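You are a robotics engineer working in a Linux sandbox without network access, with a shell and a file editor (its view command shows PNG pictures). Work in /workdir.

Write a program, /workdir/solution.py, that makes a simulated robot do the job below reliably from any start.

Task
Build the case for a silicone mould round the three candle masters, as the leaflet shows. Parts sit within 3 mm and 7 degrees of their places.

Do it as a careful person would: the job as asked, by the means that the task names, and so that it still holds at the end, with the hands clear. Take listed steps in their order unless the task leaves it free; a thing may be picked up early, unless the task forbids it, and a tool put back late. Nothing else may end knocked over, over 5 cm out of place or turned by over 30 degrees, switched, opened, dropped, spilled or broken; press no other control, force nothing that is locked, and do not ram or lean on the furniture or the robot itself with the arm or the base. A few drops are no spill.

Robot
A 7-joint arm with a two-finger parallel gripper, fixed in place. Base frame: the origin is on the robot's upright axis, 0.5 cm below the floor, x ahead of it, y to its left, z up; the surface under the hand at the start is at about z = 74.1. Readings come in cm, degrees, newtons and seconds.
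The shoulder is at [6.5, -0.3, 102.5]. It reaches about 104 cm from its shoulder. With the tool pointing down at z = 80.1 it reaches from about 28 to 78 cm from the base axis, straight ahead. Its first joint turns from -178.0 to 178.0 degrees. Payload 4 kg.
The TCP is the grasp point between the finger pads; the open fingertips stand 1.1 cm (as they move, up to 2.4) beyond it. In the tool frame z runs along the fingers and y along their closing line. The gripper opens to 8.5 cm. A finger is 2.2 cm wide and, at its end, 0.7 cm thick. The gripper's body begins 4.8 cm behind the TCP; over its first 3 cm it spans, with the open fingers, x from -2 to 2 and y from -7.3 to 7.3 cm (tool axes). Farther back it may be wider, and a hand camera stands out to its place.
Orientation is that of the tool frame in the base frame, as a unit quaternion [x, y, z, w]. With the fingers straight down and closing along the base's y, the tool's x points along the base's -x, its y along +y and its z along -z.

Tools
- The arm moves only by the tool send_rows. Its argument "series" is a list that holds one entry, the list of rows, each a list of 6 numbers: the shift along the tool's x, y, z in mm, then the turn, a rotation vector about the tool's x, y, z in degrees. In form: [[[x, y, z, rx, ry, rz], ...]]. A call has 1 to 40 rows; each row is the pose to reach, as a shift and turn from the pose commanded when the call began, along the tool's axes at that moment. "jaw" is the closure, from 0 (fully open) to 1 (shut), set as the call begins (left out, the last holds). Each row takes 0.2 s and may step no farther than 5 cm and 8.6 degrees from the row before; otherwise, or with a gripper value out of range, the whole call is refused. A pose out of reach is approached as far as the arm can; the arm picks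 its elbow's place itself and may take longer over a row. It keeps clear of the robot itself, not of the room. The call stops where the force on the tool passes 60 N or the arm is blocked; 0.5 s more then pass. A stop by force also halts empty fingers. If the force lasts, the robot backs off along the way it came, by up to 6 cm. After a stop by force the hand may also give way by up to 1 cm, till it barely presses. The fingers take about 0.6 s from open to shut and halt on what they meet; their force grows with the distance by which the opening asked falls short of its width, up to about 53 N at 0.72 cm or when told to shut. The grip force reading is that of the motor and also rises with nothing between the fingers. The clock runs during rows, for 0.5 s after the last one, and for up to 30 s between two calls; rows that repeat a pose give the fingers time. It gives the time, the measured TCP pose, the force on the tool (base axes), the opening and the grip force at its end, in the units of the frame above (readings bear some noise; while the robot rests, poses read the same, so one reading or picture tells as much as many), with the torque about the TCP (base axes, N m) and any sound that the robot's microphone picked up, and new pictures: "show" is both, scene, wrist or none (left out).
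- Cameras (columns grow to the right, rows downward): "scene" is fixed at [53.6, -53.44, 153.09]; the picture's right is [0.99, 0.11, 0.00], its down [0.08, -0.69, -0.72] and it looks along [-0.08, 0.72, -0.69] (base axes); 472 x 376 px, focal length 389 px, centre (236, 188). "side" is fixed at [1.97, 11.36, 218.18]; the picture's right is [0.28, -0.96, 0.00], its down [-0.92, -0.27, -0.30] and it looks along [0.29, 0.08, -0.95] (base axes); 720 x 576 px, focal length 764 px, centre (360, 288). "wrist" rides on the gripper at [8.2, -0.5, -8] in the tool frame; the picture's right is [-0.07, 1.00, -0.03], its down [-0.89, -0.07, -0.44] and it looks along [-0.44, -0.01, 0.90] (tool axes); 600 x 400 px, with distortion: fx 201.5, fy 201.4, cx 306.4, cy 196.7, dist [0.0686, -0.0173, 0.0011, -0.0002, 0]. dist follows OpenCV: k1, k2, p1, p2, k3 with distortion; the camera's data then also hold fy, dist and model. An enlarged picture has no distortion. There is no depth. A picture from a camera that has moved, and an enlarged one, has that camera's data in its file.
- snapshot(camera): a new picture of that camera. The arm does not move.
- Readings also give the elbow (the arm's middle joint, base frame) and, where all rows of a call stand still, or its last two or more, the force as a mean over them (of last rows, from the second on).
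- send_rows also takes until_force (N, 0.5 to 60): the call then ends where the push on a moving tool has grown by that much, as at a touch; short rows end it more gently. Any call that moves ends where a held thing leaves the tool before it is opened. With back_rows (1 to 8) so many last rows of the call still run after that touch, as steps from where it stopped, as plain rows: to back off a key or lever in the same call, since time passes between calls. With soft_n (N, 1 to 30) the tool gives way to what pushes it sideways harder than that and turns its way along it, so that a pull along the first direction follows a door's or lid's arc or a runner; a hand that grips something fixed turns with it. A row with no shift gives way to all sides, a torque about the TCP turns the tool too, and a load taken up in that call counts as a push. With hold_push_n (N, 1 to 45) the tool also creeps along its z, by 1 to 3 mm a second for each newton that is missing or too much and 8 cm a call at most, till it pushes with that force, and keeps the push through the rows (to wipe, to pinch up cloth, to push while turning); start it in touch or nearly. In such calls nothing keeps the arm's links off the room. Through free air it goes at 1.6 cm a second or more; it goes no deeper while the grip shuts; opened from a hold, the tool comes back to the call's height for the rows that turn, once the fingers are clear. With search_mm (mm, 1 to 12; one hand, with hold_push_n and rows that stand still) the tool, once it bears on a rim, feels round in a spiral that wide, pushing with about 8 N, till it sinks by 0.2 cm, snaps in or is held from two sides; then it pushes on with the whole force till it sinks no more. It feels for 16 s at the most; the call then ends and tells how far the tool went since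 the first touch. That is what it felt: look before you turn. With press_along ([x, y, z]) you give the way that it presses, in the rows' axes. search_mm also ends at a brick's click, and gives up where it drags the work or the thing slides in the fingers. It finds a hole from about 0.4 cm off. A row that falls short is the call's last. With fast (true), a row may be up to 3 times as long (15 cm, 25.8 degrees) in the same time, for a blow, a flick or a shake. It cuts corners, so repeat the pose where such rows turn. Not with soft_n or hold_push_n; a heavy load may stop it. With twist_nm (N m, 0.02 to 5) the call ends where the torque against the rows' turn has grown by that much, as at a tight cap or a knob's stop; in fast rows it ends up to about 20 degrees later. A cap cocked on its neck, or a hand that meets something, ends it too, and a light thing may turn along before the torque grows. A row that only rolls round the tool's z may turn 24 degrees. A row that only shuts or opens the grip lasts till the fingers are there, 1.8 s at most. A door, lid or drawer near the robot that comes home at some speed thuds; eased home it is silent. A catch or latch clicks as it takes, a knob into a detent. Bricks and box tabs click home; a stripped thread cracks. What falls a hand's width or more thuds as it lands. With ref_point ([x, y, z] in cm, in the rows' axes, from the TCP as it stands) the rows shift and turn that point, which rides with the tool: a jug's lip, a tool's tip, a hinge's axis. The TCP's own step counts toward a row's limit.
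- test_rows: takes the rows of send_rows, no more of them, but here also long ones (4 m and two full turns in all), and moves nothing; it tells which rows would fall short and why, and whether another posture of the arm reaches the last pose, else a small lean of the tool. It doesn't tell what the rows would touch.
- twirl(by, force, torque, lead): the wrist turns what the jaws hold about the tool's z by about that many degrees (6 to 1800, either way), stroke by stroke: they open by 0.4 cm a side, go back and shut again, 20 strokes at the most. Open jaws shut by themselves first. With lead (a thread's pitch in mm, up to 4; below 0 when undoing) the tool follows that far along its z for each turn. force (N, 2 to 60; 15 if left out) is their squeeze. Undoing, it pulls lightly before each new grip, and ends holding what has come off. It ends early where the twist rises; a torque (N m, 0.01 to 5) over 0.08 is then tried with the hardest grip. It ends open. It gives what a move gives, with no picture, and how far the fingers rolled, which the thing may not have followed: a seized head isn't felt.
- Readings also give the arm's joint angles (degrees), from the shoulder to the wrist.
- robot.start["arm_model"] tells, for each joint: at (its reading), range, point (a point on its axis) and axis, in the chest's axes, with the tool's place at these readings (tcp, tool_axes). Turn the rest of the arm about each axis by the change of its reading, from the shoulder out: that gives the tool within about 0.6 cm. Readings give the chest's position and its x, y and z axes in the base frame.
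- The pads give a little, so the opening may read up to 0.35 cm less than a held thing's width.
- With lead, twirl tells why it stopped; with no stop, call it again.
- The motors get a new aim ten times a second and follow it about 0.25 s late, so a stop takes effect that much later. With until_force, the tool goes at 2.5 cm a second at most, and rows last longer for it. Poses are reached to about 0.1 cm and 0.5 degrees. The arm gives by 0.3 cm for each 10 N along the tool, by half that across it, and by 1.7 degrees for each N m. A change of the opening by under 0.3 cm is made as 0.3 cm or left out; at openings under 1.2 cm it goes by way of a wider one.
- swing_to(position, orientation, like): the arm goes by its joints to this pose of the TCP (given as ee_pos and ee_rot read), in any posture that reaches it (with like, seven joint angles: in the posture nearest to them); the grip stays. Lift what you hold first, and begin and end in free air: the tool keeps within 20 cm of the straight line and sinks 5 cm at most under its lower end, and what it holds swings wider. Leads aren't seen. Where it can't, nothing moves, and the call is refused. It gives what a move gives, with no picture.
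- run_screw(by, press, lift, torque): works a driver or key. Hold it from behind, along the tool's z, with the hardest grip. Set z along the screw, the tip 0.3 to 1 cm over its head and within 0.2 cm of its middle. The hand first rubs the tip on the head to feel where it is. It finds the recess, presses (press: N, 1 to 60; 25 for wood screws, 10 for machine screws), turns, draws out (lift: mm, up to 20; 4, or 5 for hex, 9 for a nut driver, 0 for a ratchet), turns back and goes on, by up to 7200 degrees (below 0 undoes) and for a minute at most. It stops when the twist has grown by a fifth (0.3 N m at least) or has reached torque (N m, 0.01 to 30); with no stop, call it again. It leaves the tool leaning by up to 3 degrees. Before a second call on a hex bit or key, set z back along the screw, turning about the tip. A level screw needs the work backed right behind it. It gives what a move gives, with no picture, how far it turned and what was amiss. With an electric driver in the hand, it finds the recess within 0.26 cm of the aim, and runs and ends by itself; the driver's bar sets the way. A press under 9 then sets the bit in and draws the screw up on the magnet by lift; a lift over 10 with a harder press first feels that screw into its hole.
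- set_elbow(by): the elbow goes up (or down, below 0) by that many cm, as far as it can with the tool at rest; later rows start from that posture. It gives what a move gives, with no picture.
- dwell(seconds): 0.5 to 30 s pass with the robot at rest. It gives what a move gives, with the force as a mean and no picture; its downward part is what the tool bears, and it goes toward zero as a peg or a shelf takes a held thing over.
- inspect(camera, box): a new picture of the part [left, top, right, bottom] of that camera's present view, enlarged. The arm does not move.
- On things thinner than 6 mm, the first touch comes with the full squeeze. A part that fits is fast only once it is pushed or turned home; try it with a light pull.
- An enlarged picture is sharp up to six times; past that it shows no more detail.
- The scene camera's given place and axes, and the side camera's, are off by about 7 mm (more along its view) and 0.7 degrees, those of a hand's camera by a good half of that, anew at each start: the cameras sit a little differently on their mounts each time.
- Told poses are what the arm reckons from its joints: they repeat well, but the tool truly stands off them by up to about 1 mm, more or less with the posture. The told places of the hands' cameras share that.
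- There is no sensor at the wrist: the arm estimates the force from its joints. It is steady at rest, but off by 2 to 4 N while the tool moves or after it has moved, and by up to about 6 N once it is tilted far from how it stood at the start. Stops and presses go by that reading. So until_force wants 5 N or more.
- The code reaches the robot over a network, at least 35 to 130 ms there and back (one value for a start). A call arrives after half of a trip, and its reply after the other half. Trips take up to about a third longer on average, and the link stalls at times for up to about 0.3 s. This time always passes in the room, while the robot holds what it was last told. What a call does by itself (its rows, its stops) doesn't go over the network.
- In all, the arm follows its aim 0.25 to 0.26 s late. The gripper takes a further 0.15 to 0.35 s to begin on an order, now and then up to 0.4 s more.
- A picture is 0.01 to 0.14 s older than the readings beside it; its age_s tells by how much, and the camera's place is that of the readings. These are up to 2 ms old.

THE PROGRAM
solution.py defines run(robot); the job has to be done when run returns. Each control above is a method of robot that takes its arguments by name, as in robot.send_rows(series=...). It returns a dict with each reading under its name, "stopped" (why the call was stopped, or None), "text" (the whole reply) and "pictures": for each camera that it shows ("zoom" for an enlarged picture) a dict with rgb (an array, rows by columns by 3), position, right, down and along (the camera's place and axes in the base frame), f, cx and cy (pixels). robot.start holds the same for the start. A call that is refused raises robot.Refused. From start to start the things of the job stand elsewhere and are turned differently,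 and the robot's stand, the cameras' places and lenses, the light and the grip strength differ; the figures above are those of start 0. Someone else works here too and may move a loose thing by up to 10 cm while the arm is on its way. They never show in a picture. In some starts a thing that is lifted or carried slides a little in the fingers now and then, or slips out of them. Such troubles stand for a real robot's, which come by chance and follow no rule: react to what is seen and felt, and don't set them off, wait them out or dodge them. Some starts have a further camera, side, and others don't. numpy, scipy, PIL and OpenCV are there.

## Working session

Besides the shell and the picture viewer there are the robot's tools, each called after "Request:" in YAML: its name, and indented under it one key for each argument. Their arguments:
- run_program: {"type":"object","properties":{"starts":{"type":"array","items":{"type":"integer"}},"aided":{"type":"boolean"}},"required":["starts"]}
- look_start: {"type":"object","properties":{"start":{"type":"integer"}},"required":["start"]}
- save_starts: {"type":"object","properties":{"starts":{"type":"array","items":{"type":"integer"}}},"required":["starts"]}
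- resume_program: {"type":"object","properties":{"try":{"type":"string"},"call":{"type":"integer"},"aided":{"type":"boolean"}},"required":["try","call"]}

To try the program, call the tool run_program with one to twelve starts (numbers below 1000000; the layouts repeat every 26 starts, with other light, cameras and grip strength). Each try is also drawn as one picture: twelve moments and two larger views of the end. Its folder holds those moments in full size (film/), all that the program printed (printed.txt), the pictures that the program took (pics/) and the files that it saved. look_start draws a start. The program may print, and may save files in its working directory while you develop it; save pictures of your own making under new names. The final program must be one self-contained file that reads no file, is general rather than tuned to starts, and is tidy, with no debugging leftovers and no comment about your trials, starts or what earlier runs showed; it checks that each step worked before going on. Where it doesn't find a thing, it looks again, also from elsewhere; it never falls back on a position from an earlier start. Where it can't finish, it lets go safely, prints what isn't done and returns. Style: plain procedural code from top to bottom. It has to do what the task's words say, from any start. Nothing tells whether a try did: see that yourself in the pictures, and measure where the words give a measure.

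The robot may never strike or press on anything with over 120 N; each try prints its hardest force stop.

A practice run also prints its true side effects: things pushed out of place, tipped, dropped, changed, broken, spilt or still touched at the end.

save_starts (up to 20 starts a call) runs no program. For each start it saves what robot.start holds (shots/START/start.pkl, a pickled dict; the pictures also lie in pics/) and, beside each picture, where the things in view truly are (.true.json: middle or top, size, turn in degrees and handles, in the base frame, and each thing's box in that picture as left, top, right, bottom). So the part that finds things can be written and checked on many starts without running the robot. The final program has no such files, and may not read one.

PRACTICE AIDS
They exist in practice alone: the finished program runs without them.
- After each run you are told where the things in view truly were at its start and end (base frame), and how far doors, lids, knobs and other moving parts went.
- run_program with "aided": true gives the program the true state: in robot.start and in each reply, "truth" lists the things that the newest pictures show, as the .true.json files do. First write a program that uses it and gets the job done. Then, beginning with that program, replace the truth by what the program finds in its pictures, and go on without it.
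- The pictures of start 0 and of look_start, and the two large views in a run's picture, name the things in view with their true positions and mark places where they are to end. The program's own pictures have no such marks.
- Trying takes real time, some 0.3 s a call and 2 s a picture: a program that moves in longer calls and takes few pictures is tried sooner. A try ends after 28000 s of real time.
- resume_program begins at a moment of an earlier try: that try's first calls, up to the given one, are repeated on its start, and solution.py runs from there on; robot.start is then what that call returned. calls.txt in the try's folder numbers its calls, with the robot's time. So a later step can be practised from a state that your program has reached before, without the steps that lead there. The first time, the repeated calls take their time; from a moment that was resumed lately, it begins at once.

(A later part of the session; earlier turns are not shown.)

```bash
cd /workdir && cat src/45_colour.py src/50_fit.py src/55_plate.py src/60_find.py
```

```text
# ---------------------------------------------------------------- colours

def tint(rgb):
    """Two coordinates of a colour that do not depend on its brightness."""
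    logs = np.log(np.asarray(rgb, np.float32) + 4)
    return np.stack([logs[..., 0] - logs[..., 1], logs[..., 2] - logs[..., 1]], -1)


def ramp(value, zero, one):
    return np.clip((value - zero) / (one - zero), 0, 1).astype(np.float32)


def guess_colours(w, picture):
    """First guess of neutral grey and of the table's colour, from one wide picture."""
    colours = picture.rgb[::3, ::3][picture.free[::3, ::3] > 0]
    colours = colours[colours.max(1) > 0.45 * np.percentile(colours.max(1), 90)]
    tints = tint(colours)
    w.grey = np.median(colours[colours.min(1) >= np.percentile(colours.min(1), 80)], 0)
    strength = norm(tints - tint(w.grey), axis=1)
    w.table_colour = np.median(colours[strength >= np.percentile(strength, 60)], 0)


def colours_at(w, pictures, points):
    """The colours that these points have in the pictures that show them."""
    spots = [pixels(picture, moved(inv(eye(w, picture)), points)) for picture in pictures]
    return np.vstack([sample(p.rgb, s)[sample(p.free, s) > 0.9] for p, s in zip(pictures, spots)])


def measure_colours(w, pictures):
    """Takes neutral grey from the plate, and the table's colour from beside it."""
    along = np.linspace(-8, 8, 17)
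    w.grey, w.table_colour = [np.median(colours_at(w, pictures, moved(solid_pose(w, w.plate), points)), 0)
                              for points in (cuboid(along, (-3, 3), [PLATE_TOP]), cuboid(along, (-9, 9), [0]))]
    for picture in pictures:
        picture.maps.clear()


def likeness(w, picture, kind):
    """For each pixel, from 0 to 1, how well its colour suits this kind of thing."""
    if picture.maps:
        return picture.maps[kind]
    tints, table = tint(picture.rgb) - tint(w.grey), tint(w.table_colour) - tint(w.grey)
    hue, purity, value = cv2.split(cv2.cvtColor(np.float32(picture.rgb / w.grey), cv2.COLOR_RGB2HSV))
    brightness = picture.rgb.max(2) / w.table_colour.max()
    warmth = tints @ table / norm(table) / min(norm(table), 0.4)
    lit = ramp(value, 0.25, 0.4)
    foreign = ramp(norm(tints - table, axis=2), 0.06, 0.14) * lit
    grey = ramp(norm(tints, axis=2) / min(norm(table), 0.4), 0.6, 0.3) * ramp(value, 0.3, 0.45)

    def hued(middle, width):
        return ramp(np.abs((hue - middle + 180) % 360 - 180), width + 5, width)

    panel = (0.45 * ramp(warmth, 0.7, 0.3) + 0.55 * ramp(tints[..., 0], -0.02, -0.1)) * ramp(purity, 0.45, 0.35) * lit
    picture.maps = {
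        "table": ramp(norm(tints - table, axis=2) / norm(table), 0.6, 0.35),
        "plate": grey,
        "leaflet": grey,
        "bubble": hued(-9, 21) * ramp(purity, 0.18, 0.28) * foreign,
        "fluted": hued(208, 24) * ramp(purity, 0.25, 0.38) * lit,
        "stepped": hued(47, 13) * ramp(purity, 0.45, 0.57) * foreign,
        "tie": hued(20, 14) * ramp(purity, 0.52, 0.64) * foreign,
        "post": ramp(brightness, 0.75, 0.45) * ramp(warmth, 1.0, 0.6),
        "long": panel,
        "short": panel,
        "block": hued(30, 18) * ramp(purity, 0.2, 0.3) * np.maximum(foreign, ramp(brightness, 1.0, 1.3)),
    }
    return picture.maps[kind]


# ---------------------------------------------------------------- fitting models to edges

def rays_hit(shape, origin, rays):
    """Which rays from the origin meet the shape."""
    slope = rays @ shape.faces[:, :3].T + 1e-12
    reach = -(shape.faces[:, :3] @ origin + shape.faces[:, 3]) / slope
    enter = np.maximum.reduceat(np.where(slope < 0, reach, -np.inf), shape.first_face, axis=1)
    leave = np.minimum.reduceat(np.where(slope > 0, reach, np.inf), shape.first_face, axis=1)
    return (enter < leave).any(1)


def unhidden(w, picture, points, others):
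    """Which points, given in the base frame, are in the picture and behind neither the hand nor the others."""
    ahead = moved(inv(eye(w, picture)), points)
    seen = (sample(picture.inside, pixels(picture, ahead)) > 0.9) & ~behind_hand(picture, ahead)
    for thing in others:
        if thing.kind != "leaflet":
            back = inv(picture.tool @ w.grip.pose @ w.scale if thing is w.held else solid_pose(w, thing))
            shape = w.shapes[thing.kind]
            seen &= ~behind_box(shape.low, shape.high, moved(back, eye(w, picture)[:3, 3]), moved(back, points))
    return seen


def outline(shape, picture, to_camera):
    """Model points on the shape's outline, their pixels, and the outward normals there."""
    back = inv(to_camera)
    sight = back[:3, 3] - shape.points
    rim = np.flatnonzero(((sight * shape.left).sum(1) > 0) != ((sight * shape.right).sum(1) > 0))
    points = shape.points[rim]
    seen = moved(to_camera, points)
    spots = pixels(picture, seen)
    along = pixels(picture, moved(to_camera, points + 0.1 * shape.steps[rim])) - spots
    outward = pixels(picture, moved(to_camera, points + 0.01 * (shape.left + shape.right)[rim])) - spots
    normals = along[:, ::-1] * (1, -1) / (norm(along, axis=1, keepdims=True) + 1e-12)
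    normals *= np.sign((normals * outward).sum(1, keepdims=True))
    beside = np.c_[(spots + 2 * normals - picture.centre) / picture.f, np.ones(len(spots))]
    keep = (seen[:, 2] > 1) & ~rays_hit(shape, back[:3, 3], beside @ back[:3, :3].T)
    return points[keep], spots[keep], normals[keep]


def find_edges(w, picture, kind, spots, normals, reach):
    """For each outline pixel, the offset along its normal to the likeliest edge; NaN if there is none."""
    offsets = np.arange(-reach - 1, reach + 1.1, 0.5)
    lines = spots[:, None] + offsets[:, None] * normals[:, None]
    along = (normals[:, ::-1] * (1, -1))[:, None]
    profile = sum(sample(picture.rgb, lines + k * along) for k in (-1.5, 0, 1.5)) / 3
    strength = norm(np.diff(np.sqrt(profile), axis=1)[:, 1:] + np.diff(np.sqrt(profile), axis=1)[:, :-1], axis=2)
    before, here, after = strength[:, :-2], strength[:, 1:-1], strength[:, 2:]
    lines, offsets = lines[:, 2:-2], offsets[2:-2]
    suits = likeness(w, picture, kind)
    contrast = sample(suits, lines - 2.5 * normals[:, None]) - sample(suits, lines + 2.5 * normals[:, None])
    peaks = (here >= before) & (here >= after) & (here > 0.13) & (sample(picture.inside, lines) > 0.9)
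    merit = peaks * np.sqrt(here) * (0.5 + contrast.clip(-0.3)) * np.exp(-0.5 * (offsets / reach) ** 2)
    pick = np.arange(len(spots)), merit.argmax(1)
    curve = np.minimum(before[pick] - 2 * here[pick] + after[pick], -1e-6)
    found = offsets[pick[1]] + 0.25 * np.clip((before[pick] - after[pick]) / curve, -1, 1)
    return np.where(merit[pick] > 0, found, np.nan)


def fit(w, sights, place, spread, reaches=(8, 5, 3, 3)):
    """Fits parameters, which start at zero with the given spread, to the edges in pictures.

    A sight is a kind, a picture and the things that may be in the way. place(parameters) gives,
    for each sight, the matrix from the model to the camera. The result holds the parameters,
    their remaining spread and, for each sight, how many outline points are in view and how many
    of them lie on an edge.
    """
    spread = np.asarray(spread, float)
    values = np.zeros(len(spread))
    for reach in reaches:
        matches, in_view = [], []
        for (kind, picture, others), to_camera in zip(sights, place(values)):
            points, spots, normals = outline(w.shapes[kind], picture, to_camera)
            keep = unhidden(w, picture, moved(eye(w, picture) @ to_camera, points), others)
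            points, spots, normals = points[keep], spots[keep], normals[keep]
            offsets = find_edges(w, picture, kind, spots, normals, reach)
            keep = np.isfinite(offsets)
            matches.append((picture, points[keep], (spots + offsets[:, None] * normals)[keep], normals[keep]))
            in_view.append(len(points))

        def misses(trial):
            return [((pixels(picture, moved(to_camera, points)) - edges) * normals).sum(1)
                    for (picture, points, edges, normals), to_camera in zip(matches, place(trial))]

        miss = np.concatenate(misses(values))
        slopes = np.column_stack([(np.concatenate(misses(values + step)) - miss) * 1000
                                  for step in np.diag(spread / 1000)])
        change = np.zeros(len(spread))
        for width in np.geomspace(reach / 2, max(0.5, reach / 8), 8):
            weights = 0.25 / (1 + ((miss + slopes @ change) / width) ** 2) ** 2
            normal = slopes.T @ (weights[:, None] * slopes) + np.eye(len(spread))
            change = -np.linalg.solve(normal, slopes.T @ (weights * miss) + values / spread)
        values = values + change * spread
    on_edge = np.array([(np.abs(miss) < min(1.0 + 0.0012 * match[0].f, 2.0)).sum()
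                        for miss, match in zip(misses(values), matches)])
    return SimpleNamespace(values=values, spread=np.sqrt(np.diag(inv(normal))) * spread, in_view=np.array(in_view),
                           on_edge=on_edge, share=on_edge.sum() / max(sum(in_view), 20))


def fit_pose(w, kind, pose, pictures, others, spread, reaches=(8, 5, 3, 3)):
    """Refines a pose by a shift and a turn along its own axes. The result also holds the pose."""
    scale = np.eye(4) if kind == "leaflet" else w.scale
    views = [inv(eye(w, picture)) @ pose for picture in pictures]
    result = fit(w, [(kind, picture, others) for picture in pictures],
                 lambda v: [view @ frame(v[:3], v[3:]) @ scale for view in views], spread, reaches)
    result.pose = pose @ frame(result.values[:3], result.values[3:])
    return result


# ---------------------------------------------------------------- the plate and the cameras

def table_grid(middle, yaw, z, half=60.0, cell=0.5):
    ticks = np.arange(-half, half + cell / 2, cell)
    x, y = np.meshgrid(ticks, ticks)
    return moved(upright((middle[0], middle[1], z), yaw), np.dstack([x, y, 0 * x]))


def spot_plate(w, picture, middle, half):
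    """The grey rectangle of the plate's shape near the middle, at its height: merit, place, yaw and scale."""
    grey, table = [likeness(w, picture, kind) for kind in ("plate", "table")]
    maps = np.dstack([2 * grey - 1, 0.5 + 0.5 * table - 1.5 * grey]) * picture.free[..., None]
    best = (-1.0, None, None, None)
    for yaw in range(0, 180, 3):
        grid = table_grid(middle, yaw, middle[2], half + 22)
        flat = sample(maps, pixels(picture, moved(inv(eye(w, picture)), grid)))
        near = norm(grid - middle, axis=2) < half
        for size in np.geomspace(0.68, 1.45, 20):
            inner = 2 * np.round(np.array([25, 13.5]) * size - 0.5).astype(int) + 1
            outer = inner + 6
            inside, total = [cv2.boxFilter(flat, -1, tuple(k.tolist()), normalize=False) for k in (inner, outer)]
            merit = near * (inside[..., 0] / inner.prod() + (total - inside)[..., 1] / (outer.prod() - inner.prod())) / 2
            if merit.max() > best[0]:
                best = (merit.max(), grid.reshape(-1, 3)[merit.argmax()], yaw, size)
    return best


def overlook(w, side, z, yaw=-90):
    """A tool pose for a wide view of the table, so many degrees aside of its middle."""
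    place = (w.shoulder + 54 * direction(w.ahead + side)) * (1, 1, 0) + (0, 0, z)
    return within_reach(w, hand_pose(place, w.ahead + side + yaw, lean=-yaw / 8))


def find_plate(w):
    """Finds the plate in two views, which give its height and scale. False if it is not seen."""
    scene = w.robot.start["pictures"]["scene"]
    level = w.home[2, 3] - 28
    w.ahead = bearing(w, scene["position"] + scene["along"] * (level - scene["position"][2]) / scene["along"][2])
    for side in (-14, -6, 2, -28, 16, -42, 30):
        if not travel(w, overlook(w, side, level + 34)):
            continue
        picture = take_picture(w)
        guess_colours(w, picture)
        merit, middle, _, _ = spot_plate(w, picture, np.r_[w.tool[:2, 3], level], 35)
        rays = []
        for aside in (0, -14):
            if merit > 0.5 and travel(w, view_pose(w, middle, bearing(w, middle) - 90, 42, lean=6, aside=aside)):
                picture = take_picture(w)
                merit, middle, yaw, size = spot_plate(w, picture, middle, 8)
                rays.append((eye(w, picture)[:3, 3], middle))
        if len(rays) < 2 or merit < 0.6:
            continue
        (eye_a, middle_a), (eye_b, middle_b) = rays
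        depth = np.linalg.lstsq(np.c_[middle_a - eye_a, eye_b - middle_b], eye_b - eye_a, rcond=None)[0][1]
        if 0.7 < size * depth < 1.4:
            w.scale = np.diag([size * depth, size * depth, 1.0, 1.0])
            w.things.clear()
            w.plate = add_thing(w, "plate", upright(eye_b + depth * (middle_b - eye_b) - (0, 0, PLATE_TOP), yaw))
            if calibrate_hand_camera(w):
                return True
    return False


def corners_of(w, thing):
    return moved(solid_pose(w, thing), w.shapes[thing.kind].box)


def fit_plate_and_mount(w, pictures, height_spread, reaches):
    """Refines the plate's pose and scale together with the error of the hand camera's mount."""
    def unpack(v):
        return (w.plate.pose @ upright(v[:3], v[3]), w.scale + np.diag([v[4], v[4], 0, 0]),
                w.mount_error["wrist"] @ frame(v[5:8], v[8:]))

    def place(v):
        pose, scale, error = unpack(v)
        return [inv(picture.told @ error) @ pose @ scale for picture in pictures]

    result = fit(w, [("plate", picture, []) for picture in pictures], place,
                 (2, 2, height_spread, 5, 0.1, 0.5, 0.5, 0.7, 0.5, 0.5, 0.5), reaches)
    if result.share > 0.55:
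        w.plate.pose, w.scale, w.mount_error["wrist"] = unpack(result.values)
    return result.share > 0.55


def touch_plate(w):
    """Takes the plate's height from a light touch between its pegs. False if it is not seen and felt there."""
    spot = min(moved(solid_pose(w, w.plate), cuboid((-3, 3), [0], [PLATE_TOP])), key=lambda p: norm(p - w.shoulder))
    contact = hand_pose(spot + (0, 0, fingertip(0)), bearing(w, spot) + 90)
    if not travel(w, within_reach(w, raised(contact, 12))):
        return False
    glide(w, [raised(contact, 1.6)], jaw=1.0, rest=2, until_force=12)
    felt = still_there(w, w.plate) and not glide(w, [raised(contact, -0.9)], speed=0.6, until_force=6)
    error = w.tool[2, 3] - contact[2, 3]
    LOG('touch', felt, error)
    glide(w, [within_reach(w, raised(contact, 14))])
    set_gap(w, FULL_GAP)
    w.plate.pose = raised(w.plate.pose, error)
    return felt and abs(error) < 0.6


def calibrate_hand_camera(w):
    """Measures the plate and the error of the hand camera's mount, from views all round and a touch."""
    middle = moved(w.plate.pose, (0, 0, PLATE_TOP))
    pictures = []
    for yaw, tilt, lean, aside, height in ((-145, -8, 0, 0, 30), (-90, 0, 22, 0, 30), (-80, 0, 0, -13, 34),
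                                           (0, 18, 0, 0, 30), (80, 0, 0, 13, 34), (90, 0, -22, 0, 30),
                                           (145, -8, 0, 0, 30)):
        if travel(w, view_pose(w, middle, bearing(w, middle) + yaw, height, tilt, lean, aside)):
            pictures.append(take_picture(w, corners_of(w, w.plate), 3.0))
    if len(pictures) < 4 or not fit_plate_and_mount(w, pictures, 3.0, (40, 30, 20, 12, 8, 5, 3)):
        return False
    measure_colours(w, pictures)
    w.calibrated = ["wrist"]
    return touch_plate(w) and fit_plate_and_mount(w, pictures, 0.002, (12, 8, 5, 3, 3))


# ---------------------------------------------------------------- finding the parts

def occupancy(w, kind, pictures, points, unseen=0.0):
    """How well the pictures agree that these points have the colour of this kind of thing."""
    total = count = 0.0
    for picture in pictures:
        spots = pixels(picture, moved(inv(eye(w, picture)), points))
        free = sample(picture.free, spots)
        total, count = total + free * sample(likeness(w, picture, kind), spots), count + free
    lacking = np.maximum(min(2, len(pictures)) - count, 0)
    return ((total + lacking * np.sqrt(unseen)) / (count + lacking)) ** 2


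def propose(w, kind, pictures, middle, half, stance=np.eye(4)):
    """The places and turns near the middle where the kind's shape best fills what has its colour."""
    shape, cell = w.shapes[kind], 0.4
    solid = stance @ w.scale
    box = moved(solid, shape.box)
    levels = box[:, 2].max() * np.array([0.45, 0.7, 0.9] if kind in PANELS else [0.1, 0.45, 0.8])
    grid = table_grid(middle, 0, w.plate.pose[2, 3], half, cell)
    layers = [occupancy(w, kind, pictures, grid + (0, 0, z)) for z in levels]
    yaws = np.arange(0, 180, 4 if np.ptp(box, axis=0)[:2].max() > 7 else 10)
    radius = cell * np.ceil((norm(box[:, :2], axis=1).max() + 2) / cell)
    merits = np.zeros((len(yaws),) + grid.shape[:2], np.float32)
    for (k, yaw), (z, layer) in product(enumerate(yaws), zip(levels, layers)):
        points = moved(inv(solid), table_grid((0, 0), -yaw, z, radius, cell))
        distance = np.maximum(shape.low - points, points - shape.high).max(2)
        inside, ring = ramp(distance, cell / 2, -cell / 2), ramp(np.abs(distance - 1.2), 0.8, 0.6)
        merits[k] += cv2.filter2D(layer, -1, inside / inside.sum() - ring / ring.sum()) / len(levels)
    best = merits.max(0)
    peaks = np.argwhere((best == ndimage.maximum_filter(best, 9)) & (best > 0.2))
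    peaks = sorted(map(tuple, peaks), key=lambda peak: -best[peak])[:25]
    return [upright(grid[peak], yaws[merits[(..., *peak)].argmax()]) @ stance for peak in peaks]


def add_thing(w, kind, pose):
    w.things.append(SimpleNamespace(kind=kind, pose=pose, seat=None, lost=False, begun=False))
    return w.things[-1]


def group_of(w, kind):
    """The things that stand together with this one, and their poses from it: a long panel's rack."""
    if kind != "long":
        return [(kind, np.eye(4))]
    shifts = {"long": (0, 0, SLOT_FLOOR), "short": (0, 2 * SLOT_Y, SLOT_FLOOR), "block": (0, SLOT_Y, 0)}
    return [(member, frame(moved(w.scale, shift))) for member, shift in shifts.items()]


def fit_on_table(w, group, pose, pictures, others, reaches=(6, 4, 3)):
    """Refines the place and the turn of a group of things that rests on the table."""
    members = [SimpleNamespace(kind=kind, pose=pose @ offset) for kind, offset in group]
    views = [(picture, inv(eye(w, picture))) for picture in pictures]

    def unpack(v):
        return upright(pose[:3, 3] + v[:3], v[3]) @ frame(-pose[:3, 3]) @ pose

    sights = [(m.kind, picture, others + [n for n in members if n is not m]) for m in members for picture, _ in views]
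    result = fit(w, sights, lambda v: [view @ unpack(v) @ offset @ w.scale for _, offset in group for _, view in views],
                 (1, 1, 0.08, 15), reaches)
    result.pose = unpack(result.values)
    return result


def recognise(w, group, pose, pictures, others):
    """The best fit of the group near a proposed pose, over the turns that its colour leaves open."""
    kind = group[0][0]
    middle = moved(pose @ w.scale, w.shapes[kind].box).mean(0)
    showing = [p for p in pictures if sample(p.free, pixels(p, moved(inv(eye(w, p)), [middle])))[0] > 0.5]
    showing = sorted(showing, key=lambda p: norm(eye(w, p)[:3, 3] - middle) / p.f)[:4] or pictures[:1]
    turns = (0, 180) if len(group) > 1 else (0,) if kind in PANELS + ("tie",) or pose[2, 2] < 0.9 else (0, 30, -30)
    results = [fit_on_table(w, group, pose @ upright((0, 0, 0), turn), showing, others) for turn in turns]
    return max(results, key=lambda result: result.share)


def centre_of(w, kind):
    """The middle of a thing's box, in its own frame."""
    return moved(w.scale, w.shapes[kind].box).mean(0)


def distance_to(w, thing, points, growth=0.0):
    """How far points lie outside a thing's box, grown by so much; below zero inside it."""
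    shape, points = w.shapes[thing.kind], moved(inv(solid_pose(w, thing)), points)
    return (np.maximum(shape.low - points, points - shape.high) - growth).max(-1)


def within(w, thing, points, growth):
    return distance_to(w, thing, points, growth) < 0


def overlaps(w, kind, pose, others):
    """Whether a thing at this pose would have its middle in one of the others, or its foot in the plate."""
    middle = moved(pose, centre_of(w, kind))
    foot = np.r_[middle[:2], moved(pose @ w.scale, w.shapes[kind].skin)[:, 2].min() + 1.3]
    return any(within(w, thing, foot if thing.kind == "plate" else middle, 0.0 if thing.kind in BASES else 0.5)
               for thing in others)
```

```bash
cd /workdir && cat src/62_leaflet.py src/63_fallen.py src/65_survey.py src/68_review.py
```

```text
def hunt(merit, span, step, count):
    """The parameters, within the span of zero, that have most merit: a random search that narrows."""
    dice = np.random.default_rng(0)
    trials = dice.uniform(-1, 1, (count, len(span))) * span
    for width in np.geomspace(2, 0.3, 8):
        best = trials[np.argsort(-merit(trials))[:30]]
        trials = np.repeat(best, 30, 0) + dice.normal(size=(900, len(span))) * step * width
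        trials = np.vstack([best, trials.clip(np.negative(span), span)])
    return best[0]


def find_leaflet(w, pictures):
    """Finds the white sheet that leans behind the plate. False if it is not seen."""
    marks = [(x, 0.03 * sign, sign) for x, sign in product(np.linspace(-0.45, 0.45, 7), (-1, 1))]
    marks += [(side * (0.5 - 0.03 * sign), up, sign)
              for side, up, sign in product((-1, 1), (0.04, 0.12, 0.2, 0.3), (-1, 1))]
    across, up, signs = np.array(marks).T
    behind = upright(w.plate.pose[:3, 3], bearing(w, w.plate.pose[:3, 3]) - 90) @ frame((0, 20, 0))

    def merit(trials):
        x, y, yaw, width, lean = trials.T[..., None] + np.reshape((0, 0, 0, 40, 30), (5, 1, 1))
        flat = x + 1j * y + width * (across + 1j * up * np.sin(np.radians(lean))) * np.exp(1j * np.radians(yaw))
        points = np.dstack([flat.real, flat.imag, width * up * np.cos(np.radians(lean))])
        return occupancy(w, "leaflet", pictures, moved(behind, points), 0.5) @ signs / (signs > 0).sum()

    x, y, yaw, width, lean = hunt(merit, (30, 25, 50, 9, 6), (1, 1, 2, 1.5, 2), 60000)
    pose = behind @ upright((x, y, 0), yaw) @ frame(turn=(-30 - lean, 0, 0))

    def unpack(v):
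        return pose @ frame(v[:3], v[3:6]) @ np.diag([1 + width / 40 + v[6]] * 3 + [1])

    result = fit(w, [("leaflet", picture, w.things) for picture in pictures],
                 lambda v: [inv(eye(w, picture)) @ unpack(v) for picture in pictures],
                 (1, 1, 1, 3, 2, 2, 0.05), (14, 10, 6, 4))
    if result.share < 0.6:
        return False
    w.leaflet = add_thing(w, "leaflet", unpack(result.values))
    return True


def read_leaflet(w):
    """The masters from left to right in the leaflet's view from above, or None. Turns the plate's axes to match."""
    if w.plate.pose[:3, 0] @ w.leaflet.pose[:3, 0] < 0:
        w.plate.pose = w.plate.pose @ upright((0, 0, 0), 180)
    points = moved(w.leaflet.pose, cuboid(np.arange(10.5, 18.5, 0.1), [0], np.arange(4, 9.5, 0.1)))
    middle = points.mean(0)
    for yaw, tilt, lean in ((0, 50, 0), (-90, 0, -20), (90, 0, 20)):
        if travel(w, view_pose(w, middle, bearing(w, middle) + yaw, 30, tilt, lean, lean)):
            pictures = [take_picture(w, points)]
            inks = {kind: ndimage.uniform_filter(occupancy(w, kind, pictures, points).reshape(80, -1), 11)
                    for kind in MASTERS}
            LOG('ink', [(round(float(i.max()), 2), int(i.max(1).argmax())) for i in inks.values()])
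            if all(ink.max() > 0.2 for ink in inks.values()):
                return sorted(MASTERS, key=lambda kind: inks[kind].max(1).argmax())
    return None


def tumbled_poses(w, kind, pictures, middle, half, others):
    """For each patch of the kind's colour near the middle, the poses at any tilt in which its shape fills it."""
    shape, cell, centre = w.shapes[kind], 0.4, centre_of(w, kind)
    corner = np.r_[middle[:2] - half, w.plate.pose[2, 3] - cell]
    grid = corner + cell * np.moveaxis(np.indices((round(2 * half / cell),) * 2 + (30,)), 0, -1)
    volume = occupancy(w, kind, pictures, grid)
    for thing in others:
        volume[within(w, thing, grid, 0.0 if thing.kind in BASES else 0.6)] = 0
    blurred = ndimage.gaussian_filter(volume, 3, mode="constant")
    peaks = np.argwhere((blurred == ndimage.maximum_filter(blurred, 15)) & (blurred > 0.08))
    normals = (shape.left + shape.right) / norm(shape.left + shape.right, axis=1, keepdims=True)
    outer = np.random.default_rng(0).choice(np.flatnonzero(outside_by(shape, shape.points + normals) > 0.5), 70)
    marks = np.vstack([moved(w.scale, shape.points[outer]) + out * normals[outer] - centre for out in (-0.35, 0.8)])
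    for peak in sorted(map(tuple, peaks), key=lambda peak: -blurred[peak])[:4]:
        poses = []
        for stance in (frame(), frame(turn=(90, 0, 0)), frame(turn=(0, 180 if kind in MASTERS else 90, 0))):
            def merit(trials):
                turns = Rotation.from_euler("ZYX", trials[:, 3:], degrees=True).as_matrix()
                points = turns @ moved(stance, marks).T + (grid[peak] - corner + trials[:, :3])[..., None]
                filled = ndimage.map_coordinates(volume, points.transpose(1, 0, 2) / cell, order=1)
                return filled @ np.repeat((1.0, -0.5), 70) / 70 - np.abs(trials[:, 4:]).sum(1) / 1500

            reach = 1 + 0.7 * np.ptp(marks, axis=0).max() / 2
            best = hunt(merit, (reach, reach, 3, 180, 45, 45), (0.5, 0.5, 0.4, 6, 5, 7), 8000)
            pose = frame(grid[peak] + best[:3], Rotation.from_euler("ZYX", best[3:], degrees=True).as_rotvec(degrees=True))
            poses += [pose @ upright((0, 0, 0), yaw) @ stance @ frame(-centre)
                      for yaw in (range(0, 360, 45) if kind in MASTERS else (0, 180) if kind == "post" else (0,))]
        yield poses


# ---------------------------------------------------------------- the survey of the table

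def things_of(w, *kinds):
    return [thing for thing in w.things if thing.kind in kinds]


def all_but(w, *things):
    return [other for other in w.things if not any(other is thing for thing in things)]


def find_kind(w, kind, pictures):
    """Adds the things of this kind that the pictures show. True once all of them are known."""
    group = group_of(w, kind)
    proposals = propose(w, kind, pictures, w.plate.pose[:3, 3], 76) if len(things_of(w, kind)) < COUNTS[kind] else []
    for pose in proposals:
        if len(things_of(w, kind)) < COUNTS[kind] and not overlaps(w, kind, pose, w.things):
            result = recognise(w, group, pose, pictures, w.things)
            on_edge, in_view = [count.reshape(len(group), -1).sum(1) for count in (result.on_edge, result.in_view)]
            if result.share > 0.66 and (on_edge > 0.45 * np.maximum(in_view, 80)).all():
                for member, offset in group:
                    add_thing(w, member, result.pose @ offset)
    return len(things_of(w, kind)) == COUNTS[kind]


def measure_heights(w, pictures):
    """Fits the kit's upright scale to the posts and masters. The top of the plate stays where it is."""
    things = things_of(w, "post", *MASTERS)
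    pairs = list(product(range(len(things)), pictures))

    def place(v):
        stretch = frame((0, 0, -PLATE_TOP * v[-1])) @ (w.scale + np.diag([0, 0, v[-1], 0]))
        poses = [t.pose @ upright((x, y, 0), yaw) @ stretch for t, (x, y, yaw) in zip(things, v[:-1].reshape(-1, 3))]
        return [inv(eye(w, picture)) @ poses[k] for k, picture in pairs]

    values = fit(w, [(things[k].kind, picture, all_but(w, things[k])) for k, picture in pairs], place,
                 (0.3, 0.3, 5) * len(things) + (0.15,), (10, 7, 5, 3, 3)).values
    for thing, (x, y, yaw) in zip(things, values[:-1].reshape(-1, 3)):
        thing.pose = thing.pose @ upright((x, y, 0), yaw)
    for thing in w.things:
        thing.pose = raised(thing.pose, -PLATE_TOP * values[-1])
    w.scale[2, 2] += values[-1]


def survey(w):
    """Looks over the table, from further sides while something is missing. True if all is found."""
    pictures = []
    for yaw, sides, height in ((-90, range(-62, 44, 15), 31), (90, range(-40, 51, 15), 33),
                               (-120, range(-60, 49, 12), 29)):
        for side in sides:
            if travel(w, overlook(w, side, w.plate.pose[2, 3] + height, yaw)):
                pictures.append(take_picture(w))
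        found = [find_wall(w, pictures), bool(things_of(w, "leaflet")) or find_leaflet(w, pictures)]
        for kind in MASTERS + ("post",):
            find_kind(w, kind, pictures)
        if things_of(w, "post"):
            measure_heights(w, pictures)
        if all(found + [find_kind(w, kind, pictures) for kind in COUNTS if kind != "short"]):
            return True
    return False


def find_wall(w, pictures):
    """Finds the table's near edge, and its left edge along the wall. False if they are not seen."""
    ahead = upright(w.plate.pose[:3, 3], bearing(w, w.plate.pose[:3, 3]))
    share, inset = np.array(list(product(np.linspace(0.1, 1, 14), (-4, -1.5, -0.5, -0.2, 0.2, 0.5, 1.5, 4)))).T
    typical = np.array([0, 55, 25])

    def contrasts(trials):
        yaw, left, front = (trials + typical).T[..., None]
        edges = np.array([45 * share - 1j * inset, inset - 60j * share])[:, None]
        flat = np.exp(1j * np.radians(yaw)) * (1j * left - front + edges)
        points = moved(ahead, np.stack([flat.real, flat.imag, 0 * flat.real], -1))
        return occupancy(w, "table", pictures, points, 0.5) @ np.sign(inset) / (inset > 0).sum()

    best = hunt(lambda trials: contrasts(trials).sum(0), (40, 40, 25), (1.0, 1.0, 1.5), 10000)
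    yaw, left, front = best + typical
    LOG('wall', best + typical, contrasts(best[None]).ravel())
    if contrasts(best[None]).min() > 0.3:
        w.wall = np.r_[direction(yaw - 90), left] @ inv(ahead)
        w.brink = np.r_[direction(yaw), front] @ inv(ahead)
    return w.wall[:2].any()


def calibrate_scene_camera(w):
    """Measures the error of the fixed camera's mount from the plate and the parts around it."""
    things = [w.plate] + things_of(w, "post", "tie", *MASTERS)
    close = take_picture(w, corners_of(w, w.plate), 5.0, "scene")
    pictures = [close] + [take_picture(w, corners_of(w, thing), 4.0, "scene") for thing in things[1:]]
    _, spots, normals = outline(w.shapes["plate"], close, inv(close.told) @ solid_pose(w, w.plate))
    grey = likeness(w, close, "plate")

    def merit(shifts):
        return sum(np.sign(-k) * sample(grey, spots + k * normals + shifts[:, None]).mean(1) for k in (-8, -3, 3, 8))

    right, down = np.degrees(hunt(merit, (0.06 * close.f,) * 2, (2, 2), 2000) / close.f)
    error = frame(turn=(down, -right, 0))
    for count, reaches in ((1, (12, 8, 5)), (len(things), (20, 14, 10, 6, 4, 3))):
        pairs = list(zip(things, pictures))[:count]
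        result = fit(w, [(thing.kind, picture, all_but(w, thing)) for thing, picture in pairs],
                     lambda v: [inv(p.told @ error @ frame(v[:3], v[3:])) @ solid_pose(w, t) for t, p in pairs],
                     (0.7, 0.7, 1.2, 0.7, 0.7, 0.7), reaches)
        error = error @ frame(result.values[:3], result.values[3:])
    if result.share > 0.6:
        w.mount_error["scene"] = error
        w.calibrated.append("scene")


# ---------------------------------------------------------------- looking again

def look_at(w, thing, margin=2.0):
    """Enlarged pictures of a thing from the calibrated cameras."""
    return [take_picture(w, corners_of(w, thing), margin, camera) for camera in w.calibrated]


def look_round(w, middle, half):
    """Pictures of a part of the table from several sides."""
    region, pictures = middle + lathed([(half, 0), (half, 5)]), []
    for yaw, tilt, lean, aside in ((-90, -22, 0, 0), (-90, 10, 22, 12), (-90, 0, -8, -17), (-50, 35, 0, 0)):
        if travel(w, view_pose(w, middle, bearing(w, middle) + yaw, 32, tilt, lean, aside)):
            pictures.append(take_picture(w, region, 0))
    return pictures + [take_picture(w, region, 0, w.calibrated[-1])]


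def riders(w, thing):
    """The parts that stand on the plate or in a block."""
    return [part for part in things_of(w, *COUNTS) if thing.kind in BASES and part is not w.held
            and within(w, thing, moved(part.pose, centre_of(w, part.kind)), (0, 0, 12))]


def set_pose(w, thing, pose):
    """Gives a thing a new pose, and takes along what stands on it.

    A part within 3 mm and 7 degrees of a seat sits in it. Once it does, it takes twice that to doubt it.
    """
    for part in riders(w, thing):
        part.pose = pose @ inv(thing.pose) @ part.pose
    centre, former = centre_of(w, thing.kind), thing.seat
    thing.pose, thing.lost, thing.seat = pose, False, None
    for seat, turn in product([seat for seat in w.seats if seat.kind == thing.kind], turns_of(w, thing.kind)):
        error = inv(pose_of(seat) @ turn) @ pose
        if max(norm(moved(error, centre) - centre) / 0.3, norm(turn_of(error)) / 7) < 1 + (seat is former):
            thing.pose, thing.seat = pose_of(seat) @ turn, seat


def credibility(w, kind, result, pictures, others):
    """How much a fit is to be believed, from 0 to 1, by edges and colour; 0 if it floats or cuts into a part."""
    surface = moved(result.pose @ w.scale, w.shapes[kind].skin)
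    height = surface[:, 2].min() - w.plate.pose[2, 3]
    gaps = np.array([outside_by(w.shapes[t.kind], moved(inv(solid_pose(w, t)), surface)) for t in others])
    cuts = (gaps[[t.kind in COUNTS for t in others]] < -0.3).sum()
    if overlaps(w, kind, result.pose, others) or cuts > 2 or height < -0.5 or min(height, gaps.min()) > 1:
        return 0.0
    core = (3 * surface + surface.mean(0)) / 4
    colours = [sample(likeness(w, p, kind), pixels(p, moved(inv(eye(w, p)), core)))[unhidden(w, p, core, others)]
               for p in pictures]
    colour = 1.0 if kind in BASES else np.concatenate(colours + [[0]]).mean()
    return result.on_edge.sum() / (result.in_view.sum() + 50) * ramp(colour, 0.15, 0.35)


def landmarks(w, thing):
    """The other things whose places are sure, whatever has become of this one."""
    return [other for other in all_but(w, thing, *riders(w, thing)) if not other.lost]


def shown_in(w, thing, pictures):
    """False if the pictures show the place of a thing without it."""
    result = fit_pose(w, thing.kind, thing.pose, pictures, all_but(w, thing), (0.2, 0.2, 0.2, 2, 2, 2), (14, 9, 6, 4))
    LOG('still', thing.kind, result.values, result.on_edge, result.in_view)
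    return result.share > 0.45 or result.in_view.sum() < 25 * len(pictures)


def confirm(w, thing, pictures):
    """Measures a resting thing anew. False, and the thing counts as lost, if it is not about where it was."""
    play = [(0.5, 0.002), (0.5, 0.002), (0.002, 3)] if thing.kind in BASES else [(0.5, 0.4), (0.5, 0.4), (0.15, 5)]
    spread = (np.abs(thing.pose[:3, :3]).T @ play).T.ravel()
    spread[3] += 3 * (thing.kind in PANELS)
    result = fit_pose(w, thing.kind, thing.pose, pictures, all_but(w, thing), spread, (6, 4, 3))
    if result.share < 0.8:
        wider = fit_pose(w, thing.kind, thing.pose, pictures, all_but(w, thing), spread, (20, 14, 9, 6, 4))
        result = wider if wider.share > result.share + 0.07 else result
    LOG('confirm', thing.kind, result.values, result.on_edge, result.in_view)
    belief = credibility(w, thing.kind, result, pictures, landmarks(w, thing)) if thing.lost else result.share
    if belief > (0.45 if thing.kind in BASES else 0.6):
        set_pose(w, thing, result.pose)
    elif result.in_view.sum() > 40:
        thing.lost = True
    return not thing.lost


def sightings(w, thing, pictures, middle, half, others):
    """Fits of a lost thing near the middle: resting on the table or at a block, then lying in any way."""
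    kind, guesses = thing.kind, []
    if kind in PANELS:
        for block in things_of(w, "block"):
            shifts = product((0, -3, 3), (-SLOT_Y, SLOT_Y), (SLOT_FLOOR, BLOCK_TOP))
            if norm(block.pose[:3, 3] - middle) < half:
                guesses.append([block.pose @ frame(moved(w.scale, shift)) for shift in shifts])
        flat = frame((0, 0, size_of(w, kind)[1] / 2), (90, 0, 0)) @ frame(-centre_of(w, kind))
        guesses += [[pose @ inv(flat) @ upright((0, 0, 0), yaw) @ flat for yaw in (0, 90)]
                    for pose in propose(w, kind, pictures, middle, half, flat) if not overlaps(w, kind, pose, others)][:4]
    else:
        group = [(member.kind, inv(thing.pose) @ member.pose) for member in [thing] + riders(w, thing)]
        poses = [pose for pose in propose(w, kind, pictures, middle, half) if not overlaps(w, kind, pose, others)]
        for pose in poses[:6]:
            yield [recognise(w, group, pose, pictures, others)]
    for poses in chain(guesses, [] if kind in BASES else tumbled_poses(w, kind, pictures, middle, half, others)):
        yield [fit_pose(w, kind, pose, pictures, others, (1, 1, 1, 15, 15, 15), (16, 11, 8, 5, 3)) for pose in poses]


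def search(w, thing, pictures, middle, half):
    """Gives a lost thing the pose at which the pictures show it, if they do."""
    others, pose, most = landmarks(w, thing), None, 0.69
    for results in sightings(w, thing, pictures, middle, half, others):
        for result in results:
            belief = credibility(w, thing.kind, result, pictures, others) if result.share > most else 0
            if belief > most:
                pose, most = result.pose, belief
        if most > 0.8:
            break
    LOG('search', thing.kind, most, pose is not None and (moved(pose, centre_of(w, thing.kind)), pose[2, :3]))
    if pose is not None:
        flipped = thing.kind == "plate" and pose[:3, 0] @ thing.pose[:3, 0] < 0
        set_pose(w, thing, pose @ upright((0, 0, 0), 180 * flipped))


def review(w, place, half=17.0):
    """Looks at a place from several sides, and finds again what is no longer where it was."""
    middle = np.r_[place[:2], w.plate.pose[2, 3]]
    pictures = look_round(w, middle, half)
    for kinds in (BASES, COUNTS):
        things = [thing for thing in things_of(w, *kinds) if thing is not w.held]
        for thing in things:
            distance = norm(thing.pose[:2, 3] - middle[:2])
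            if distance < half or (distance < half + 10 and not shown_in(w, thing, pictures)):
                confirm(w, thing, pictures)
        for thing in things:
            if thing.lost:
                search(w, thing, pictures, middle, half + 7)


def seek(w, thing):
    """Looks for a lost thing further round the place where it was last known. False if it is not seen."""
    place = thing.pose[:3, 3]
    for away, yaw in ((0, 0), (24, 90), (24, -90), (18, 180), (18, 0)):
        if thing.lost:
            review(w, place + away * direction(bearing(w, place) + yaw), 24.0)
    return not thing.lost
```

```bash
cd /workdir && cat src/70_plan.py
```

```text
# ---------------------------------------------------------------- where parts can rest

def make_rest(kind, base, offset, depth=0.0, cost=0.0):
    """A place for a part: its pose on a base thing (or on the table), and how deep it is set in there."""
    return SimpleNamespace(kind=kind, base=base, offset=offset, depth=depth, cost=cost)


def pose_of(rest):
    return rest.offset if rest.base is None else rest.base.pose @ rest.offset


def make_seats(w, order):
    """The places of the parts on the plate, in the order of the leaflet's steps."""
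    pins = SOCKET_FLOOR + POST_TOP
    rows = [(kind, (k - 1) * PEG_PITCH, 0, 0, PLATE_TOP, PEG_TOP) for k, kind in enumerate(order)]
    rows += [("post", x, y, 0, SOCKET_FLOOR, PLATE_TOP) for y, x in product((POST_Y, -POST_Y), (POST_X, -POST_X))]
    rows += [("long", 0, y, 0, PLATE_TOP, pins) for y in (POST_Y, -POST_Y)]
    rows += [("short", x, 0, 90, PLATE_TOP, pins) for x in (-POST_X, POST_X)]
    rows += [("tie", x, 0, 90, SOCKET_FLOOR + POST_SHOULDER, pins) for x in (-POST_X, POST_X)]
    return [make_rest(kind, w.plate, upright(moved(w.scale, (x, y, z)), yaw), (top - z) * w.scale[2, 2])
            for kind, x, y, yaw, z, top in rows]


def turns_of(w, kind):
    """The turns that leave a part looking the same."""
    if kind in MASTERS + ("post",):
        return [upright((0, 0, 0), yaw) for yaw in (0, 90, 180, 270)]
    over = frame(2 * centre_of(w, kind), (180, 0, 0))
    return [upright((0, 0, 0), yaw) @ flip for flip, yaw in product((np.eye(4), over), (0, 180))]


def in_place(part):
    return part.seat is not None and not part.lost


def open_seats(w):
    return [seat for seat in w.seats if not any(in_place(part) and part.seat is seat for part in w.things)]


def free_spot(w, part):
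    """A place on the table, well within reach, that is far from all other things."""
    grid = table_grid(w.plate.pose[:3, 3], 0, w.plate.pose[2, 3], cell=1.0).reshape(-1, 3)
    room = KDTree(obstacles(w, part)[:, :2]).query(grid[:, :2])[0]
    away = grid[:, :2] - w.shoulder[:2]
    merit = (room.clip(0, 16) - 3 * (beyond(w.table_bounds, grid) + 3).clip(0)
             - 0.4 * (np.abs(norm(away, axis=1) - 52) - 6).clip(0) - 0.03 * np.abs(heading(away.T) - w.ahead))
    return grid[merit.argmax()]


def table_rests(w, part):
    """The ways to set a part down on a free spot; the more easily it would topple, the more they cost."""
    spot, rests = free_spot(w, part), []
    stances = [(0, 0, 0), (0, 90, 0)] + {"post": []}.get(part.kind, [(0, 22, 0) if part.kind in MASTERS else (90, 0, 0)])
    for stance, yaw in product(stances, (0, 45, 90, 135, 180, 270)):
        turn = frame(turn=stance) @ frame(-centre_of(w, part.kind))
        size = np.ptp(moved(turn @ w.scale, w.shapes[part.kind].box), axis=0)
        if yaw < 180 or (stance[1] and part.kind in MASTERS + ("post",)):
            pose = upright(spot + (0, 0, size[2] / 2), bearing(w, spot) + yaw) @ turn
            rests.append(make_rest(part.kind, None, pose, cost=size[2] / size[:2].min() + stance[1] % 90 / 3))
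    return [rest for rest in rests if rest.cost < 10]


def slot_rests(w, part):
    """The ways to stand a panel in the empty slots of the blocks, on its foot or on its end."""
    rests = []
    for block, side in product(things_of(w, "block") if part.kind in PANELS else [], (-1, 1)):
        slot = frame(moved(w.scale, (0, side * SLOT_Y, SLOT_FLOOR)))
        on_end = frame((0, 0, size_of(w, part.kind)[0] / 2), (0, 90, 0)) @ frame(-centre_of(w, part.kind))
        if not block.lost and not overlaps(w, "short", block.pose @ slot, all_but(w, part)):
            stances = [on_end] + [np.eye(4)] * (part.kind == "short" or side < 0)
            depth = (BLOCK_TOP - SLOT_FLOOR) * w.scale[2, 2]
            rests += [make_rest(part.kind, block, slot @ stance, depth, 2.0 + 2 * (stance is on_end))
                      for stance in stances]
    return rests


# ---------------------------------------------------------------- choosing grasps

def size_of(w, kind):
    return np.ptp(moved(w.scale, w.shapes[kind].box), axis=0)


def grip_sites(w, kind, tilt):
    """Where a part can be held with the hand at this tilt.

    A site is its cost, the part's width there, the part's stance, a point in that stance, and how far
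    beyond the point the fingertips reach.
    """
    length, width, top = size_of(w, kind)
    sine = np.sin(np.radians(tilt))
    low = 0.25 + 0.9 * abs(sine)
    standing, on_side = np.eye(4), frame((0, top / 2, width / 2), (90, 0, 0))
    if kind == "post":
        return [(cost, width, standing, (0, 0, top - 3.2), bite) for cost, bite in ((0, 1.6), (4, 0))]
    if kind in MASTERS:
        x, half, z = moved(w.scale, HEADS[kind])
        return [(0, width, standing, (sine, 0, low), 0)] + [
            (8, 2 * half, upright((0, 0, 0), yaw), (x + sine, 0, z + low), 0)
            for yaw in ((0, 30, -30) if kind == "fluted" else (0,))]
    sites = []
    for share in (0, -0.12, 0.12, -0.25, 0.25, -0.36, 0.36):
        cost, x = 10 * abs(share), share * length
        if kind == "tie":
            sites += [(cost, width, standing, (x + sine, 0, low), 0), (cost, top, on_side, (x + sine, 0, low), 0)]
        else:
            sites += [(cost, width, standing, (x, 0, top - 1), 1.0), (cost + 4, width, standing, (x, 0, top - 1), 0.2),
                      (cost + 4, top, on_side, (x, 0, 1.1 * abs(sine)), 0)]
    return sites


def grips(w, kind):
    """The ways to hold a part, best first: cost, width, and the part's pose in the tool frame."""
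    options = []
    for tilt in (-90, -72, -60, -52, -45, -37, -30, -15, -7, 0, 5, 10, 17, 25, 33, 40, 47, 55, 62, 75, 90):
        for cost, width, stance, point, bite in grip_sites(w, kind, tilt):
            pose = inv(hand_pose(point, 0, tilt) @ frame((0, 0, bite - fingertip(width)))) @ stance
            body = np.delete(hand_boxes(width), [0, 1, 2, 4, 5, 6], axis=0)
            if box_clearance(body, moved(pose @ w.scale, w.shapes[kind].skin)) > 0.3:
                options.append(SimpleNamespace(cost=cost + abs(tilt) / (12 if tilt > 0 else 8), width=width, pose=pose))
    return sorted(options, key=lambda grip: grip.cost)


def clear_level(w):
    """A height over the finished case and all loose parts."""
    return w.plate.pose[2, 3] + (SOCKET_FLOOR + POST_TOP) * w.scale[2, 2] + 2.5


def way_cost(w, way, gap, cloud):
    """What speaks against the open hand taking this way; infinite if it cannot."""
    postures = []
    for pose in way:
        postures.append(posture(w, pose))
        if postures[-1] is None:
            return np.inf
    boxes = hand_boxes(gap)
    heights = plane_clearance(boxes, min(way, key=lambda pose: pose[2, 3]), np.array([0, 0, 1, -w.plate.pose[2, 3]]))
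    if heights.min() < -0.1 or heights[8:].min() < 0.8:
        return np.inf
    clearance = 3.0
    for (first, last), share in product(zip(way, way[1:]), (0, 0.3, 0.6)):
        clearance = min(clearance, clearance_of(w, boxes, first + share * (last - first), cloud))
        if clearance < 0.15:
            return np.inf
    turn, _, _, bend, _, _, roll = postures[1]
    tried = sum(np.exp(-norm(way[0] - pose) / 2 - norm(turn_of(inv(pose) @ way[0])) / 25) for pose in w.failed_holds)
    return 1.0 / clearance + tried ** 2 + abs(roll) / 400 + max(0, 25 - bend) / 10 + max(0, turn - 90) / 5


def best_hold(w, kind, pose, grip, straight, cloud, askew=((0, 0),)):
    """The best way for the hand to hold a part at this pose by this grip, leaning or turned as askew allows.

    The way leads straight out by so much, then on till the part and the fingers are clear.
    """
    best = SimpleNamespace(cost=np.inf)
    pads = frame((0, 0, fingertip(grip.width) - 0.8))
    own = moved(pose @ w.scale, w.shapes[kind].skin)
    tips_touch = kind in PANELS and grip.width > 1
    cloud = np.vstack([own, cloud - (0, 0, 0.3 * tips_touch)])
    for turn in turns_of(w, kind):
        square = pose @ turn @ inv(grip.pose)
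        out = straight * ((0, 0, 1) - square[2, 1] * square[:3, 1])
        rise = max(clear_level(w) - own[:, 2].min(), own[:, 2].max() + 4 - square[2, 3], straight)
        for (lean, skew), play in product(askew if square[2, 2] < -0.3 else (), (2.0, 0.9)):
            penalty = abs(lean) / max(grip.width, 1) + abs(skew) / 3
            if penalty + 2 / play < best.cost:
                tool = raised(square @ pads @ frame(turn=(lean, 0, 0) + skew * square[2, :3]) @ inv(pads),
                              grip.width * abs(lean) / 90)
                way = [tool, frame(out) @ tool, within_reach(w, frame((*out[:2], rise)) @ tool)]
                gap = min(grip.width + play + abs(skew) / 10, FULL_GAP)
                cost = penalty + way_cost(w, way, gap, cloud)
                if cost < best.cost:
                    best = SimpleNamespace(cost=cost, way=way, gap=gap, turn=turn)
    return best


def surroundings(w, part, pose):
    cloud = obstacles(w, part)
    return cloud[norm(cloud - pose[:3, 3], axis=1) < 42]


def best_pick(w, part, grip, cloud):
    """The best way to take a part. A standing panel or a lying bar leans or turns to suit the closing fingers."""
    straight, askew = 1.0, [(0, 0)]
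    if grip.width < 1:
        straight, askew = 2.2, [(lean, 0) for lean in (0, 2, -2, 4, -4, 6, -6, 9, -9)]
    elif grip.width < 3 and np.ptp(skin(w, part)[:, 2]) < 3:
        askew = [(0, skew) for skew in (0, 25, -25, 38, -38, 50, -50)] + [(lean, 0) for lean in (10, -10, 18, -18)]
    return best_hold(w, part.kind, part.pose, grip, straight, cloud, askew)


def best_put(w, part, grip, rest, cloud):
    return best_hold(w, part.kind, pose_of(rest), grip, rest.depth + HOVER, cloud)


def plan_move(w, part, rests):
    """The best grip for taking the part to one of the rests, with the holds at both ends."""
    best = SimpleNamespace(cost=np.inf)
    around, *clouds = [surroundings(w, part, pose) for pose in [part.pose] + [pose_of(rest) for rest in rests]]
    for grip in [w.grip] if part is w.held else grips(w, part.kind):
        if grip.cost + min([rest.cost for rest in rests], default=np.inf) + 2.5 >= best.cost:
            break
        pick = SimpleNamespace(cost=0) if part is w.held else best_pick(w, part, grip, around)
        for rest, cloud in zip(rests, clouds):
            cost = grip.cost + pick.cost + rest.cost
            if cost + 1 < best.cost:
                put = best_put(w, part, grip, rest, cloud)
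                if cost + put.cost < best.cost:
                    best = SimpleNamespace(cost=cost + put.cost, part=part, grip=grip, pick=pick, put=put, rest=rest)
    return best


def lengthwise(w, part):
    """The heading of a lying part's longest side."""
    return heading(max(part.pose[:2, :3].T * size_of(w, part.kind)[:, None], key=norm))


def laid_flat(w, part):
    """The pose of a part once it no longer leans on anything."""
    up = max(np.vstack([part.pose[:3, :3].T, -part.pose[:3, :3].T]), key=lambda axis: axis[2])
    centre = moved(part.pose, centre_of(w, part.kind))
    pose = frame(centre, np.degrees(np.cross(up, (0, 0, 1)))) @ frame(-centre) @ part.pose
    return raised(pose, w.plate.pose[2, 3] - moved(pose @ w.scale, w.shapes[part.kind].skin)[:, 2].min())


def plan_press(w, part, shifts, cloud):
    """The best way to set the fingertips on a lying part and to take it through these shifts."""
    best = SimpleNamespace(cost=np.inf)
    own, along = skin(w, part), lengthwise(w, part)
    length, width = np.ptp(own @ direction(along)), np.ptp(own @ direction(along + 90))
    for share, yaw, tilt in product((0, -0.22, 0.22), range(0, 360, 30), (0, 20, 35, 50, -20, -35)):
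        spot = moved(part.pose, centre_of(w, part.kind)) + share * length * direction(along)
        spot[2] = own[norm((own - spot)[:, :2], axis=1) < 1.5, 2].max() + 0.5 + 1.1 * abs(np.sin(np.radians(tilt)))
        field = np.maximum((width - 3.5, length * (1 - 2 * abs(share)) - 3.5), 0.01)
        gap = min(7, *field / (np.abs(direction(yaw)[:2]) + 1e-6))
        cost = abs(tilt) / 20 + 10 * abs(share) + (7 - gap) / 2
        if cost < best.cost:
            path = [shift @ hand_pose(spot, along + yaw, tilt) @ frame((0, 0, -fingertip(gap))) for shift in shifts]
            way = [within_reach(w, raised(path[0], clear_level(w) - spot[2])), raised(path[0], 3), *path]
            cost += way_cost(w, way + [raised(path[-1], 3)], gap, cloud)
            if cost < best.cost and clearance_of(w, hand_boxes(gap), path[0], own) > 0.2:
                best = SimpleNamespace(cost=cost, part=part, rest=None, way=way, gap=gap,
                                       goal=shifts[-1] @ laid_flat(w, part))
    return best


def slide_paths(w, part):
    """The ways to slide a lying part into the open without touching anything new, shortest first: effort and shifts."""
    own, centre = skin(w, part)[::3], moved(part.pose, centre_of(w, part.kind))
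    near = [thing for thing in all_but(w, part) if distance_to(w, thing, own).min() < 27]
    axes = upright(centre, lengthwise(w, part))

    def room(shift):
        points = moved(shift, own)
        return np.array([distance_to(w, thing, points).min() for thing in near]
                        + [(points @ w.wall[:3]).min() + w.wall[3], w.brink @ shift @ axes[:, 3] - 2])

    needed = np.minimum(room(np.eye(4)) - 0.25, 0.7)
    moves = product(range(-24, 25, 3), range(-12, 13, 3), range(-60, 61, 20))
    even = np.linspace(0, 1, 9)
    early, late = (2 * even).clip(0, 1), (2 * even - 1).clip(0, 1)
    for effort, x, y, yaw in sorted((np.hypot(x, y) / 2 + abs(yaw) / 10, x, y, yaw) for x, y, yaw in moves):
        for along, across in ((even, even), (even, late), (early, late)):
            shifts = [axes @ upright((k * x, n * y, 0), n * yaw) @ inv(axes) for k, n in zip(along, across)]
            if room(shifts[-1]).min() > 2.2 and all((room(shift) > needed).all() for shift in shifts[1:]):
                yield effort, shifts
                break


def plan_slide(w, part, options, to_beat):
    """The best way to slide a lying part to where it can be taken by one of these grips, unless to_beat is better."""
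    best, cloud = to_beat, surroundings(w, part, part.pose)
    for effort, shifts in slide_paths(w, part):
        if effort + options[0].cost + 11 > best.cost:
            break
        later = SimpleNamespace(kind=part.kind, pose=shifts[-1] @ laid_flat(w, part))
        cost = effort + 7 + min(grip.cost + best_pick(w, later, grip, cloud).cost for grip in options)
        if cost < best.cost:
            plan = plan_press(w, part, shifts, cloud)
            plan.cost += cost
            best = min(best, plan, key=lambda p: p.cost)
    return best


def plan_detour(w, part, seat):
    """The first move of the best way to the seat on which the part is slid aside, or set down and taken anew."""
    stops = table_rests(w, part) + slot_rests(w, part)
    options = grips(w, part.kind)
    clouds = [surroundings(w, part, pose_of(rest)) for rest in [seat] + stops]
    holds = np.array([[best_put(w, part, grip, rest, cloud).cost for grip in options]
                      for rest, cloud in zip([seat] + stops, clouds)])
    to_go = np.r_[0, np.full(len(stops), np.inf)]
    for _ in range(4):
        by_grip = (holds + to_go[:, None]).min(0) + [grip.cost for grip in options]
        to_go[1:] = (holds[1:] + by_grip).min(1) + [stop.cost + 8 for stop in stops]
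    for stop, cost in zip(stops, to_go[1:]):
        stop.cost = cost
    plan = plan_move(w, part, stops)
    for grip, cost in zip(options, by_grip):
        grip.cost = cost
    level = [grip for grip in options if np.isfinite(grip.cost)
             and any(abs((part.pose @ turn @ inv(grip.pose))[2, 1]) < 0.65 for turn in turns_of(w, part.kind))]
    if level and part is not w.held and np.ptp(skin(w, part)[:, 2]) < 5.5:
        return plan_slide(w, part, sorted(level, key=lambda grip: grip.cost)[:20], plan)
    return plan
```

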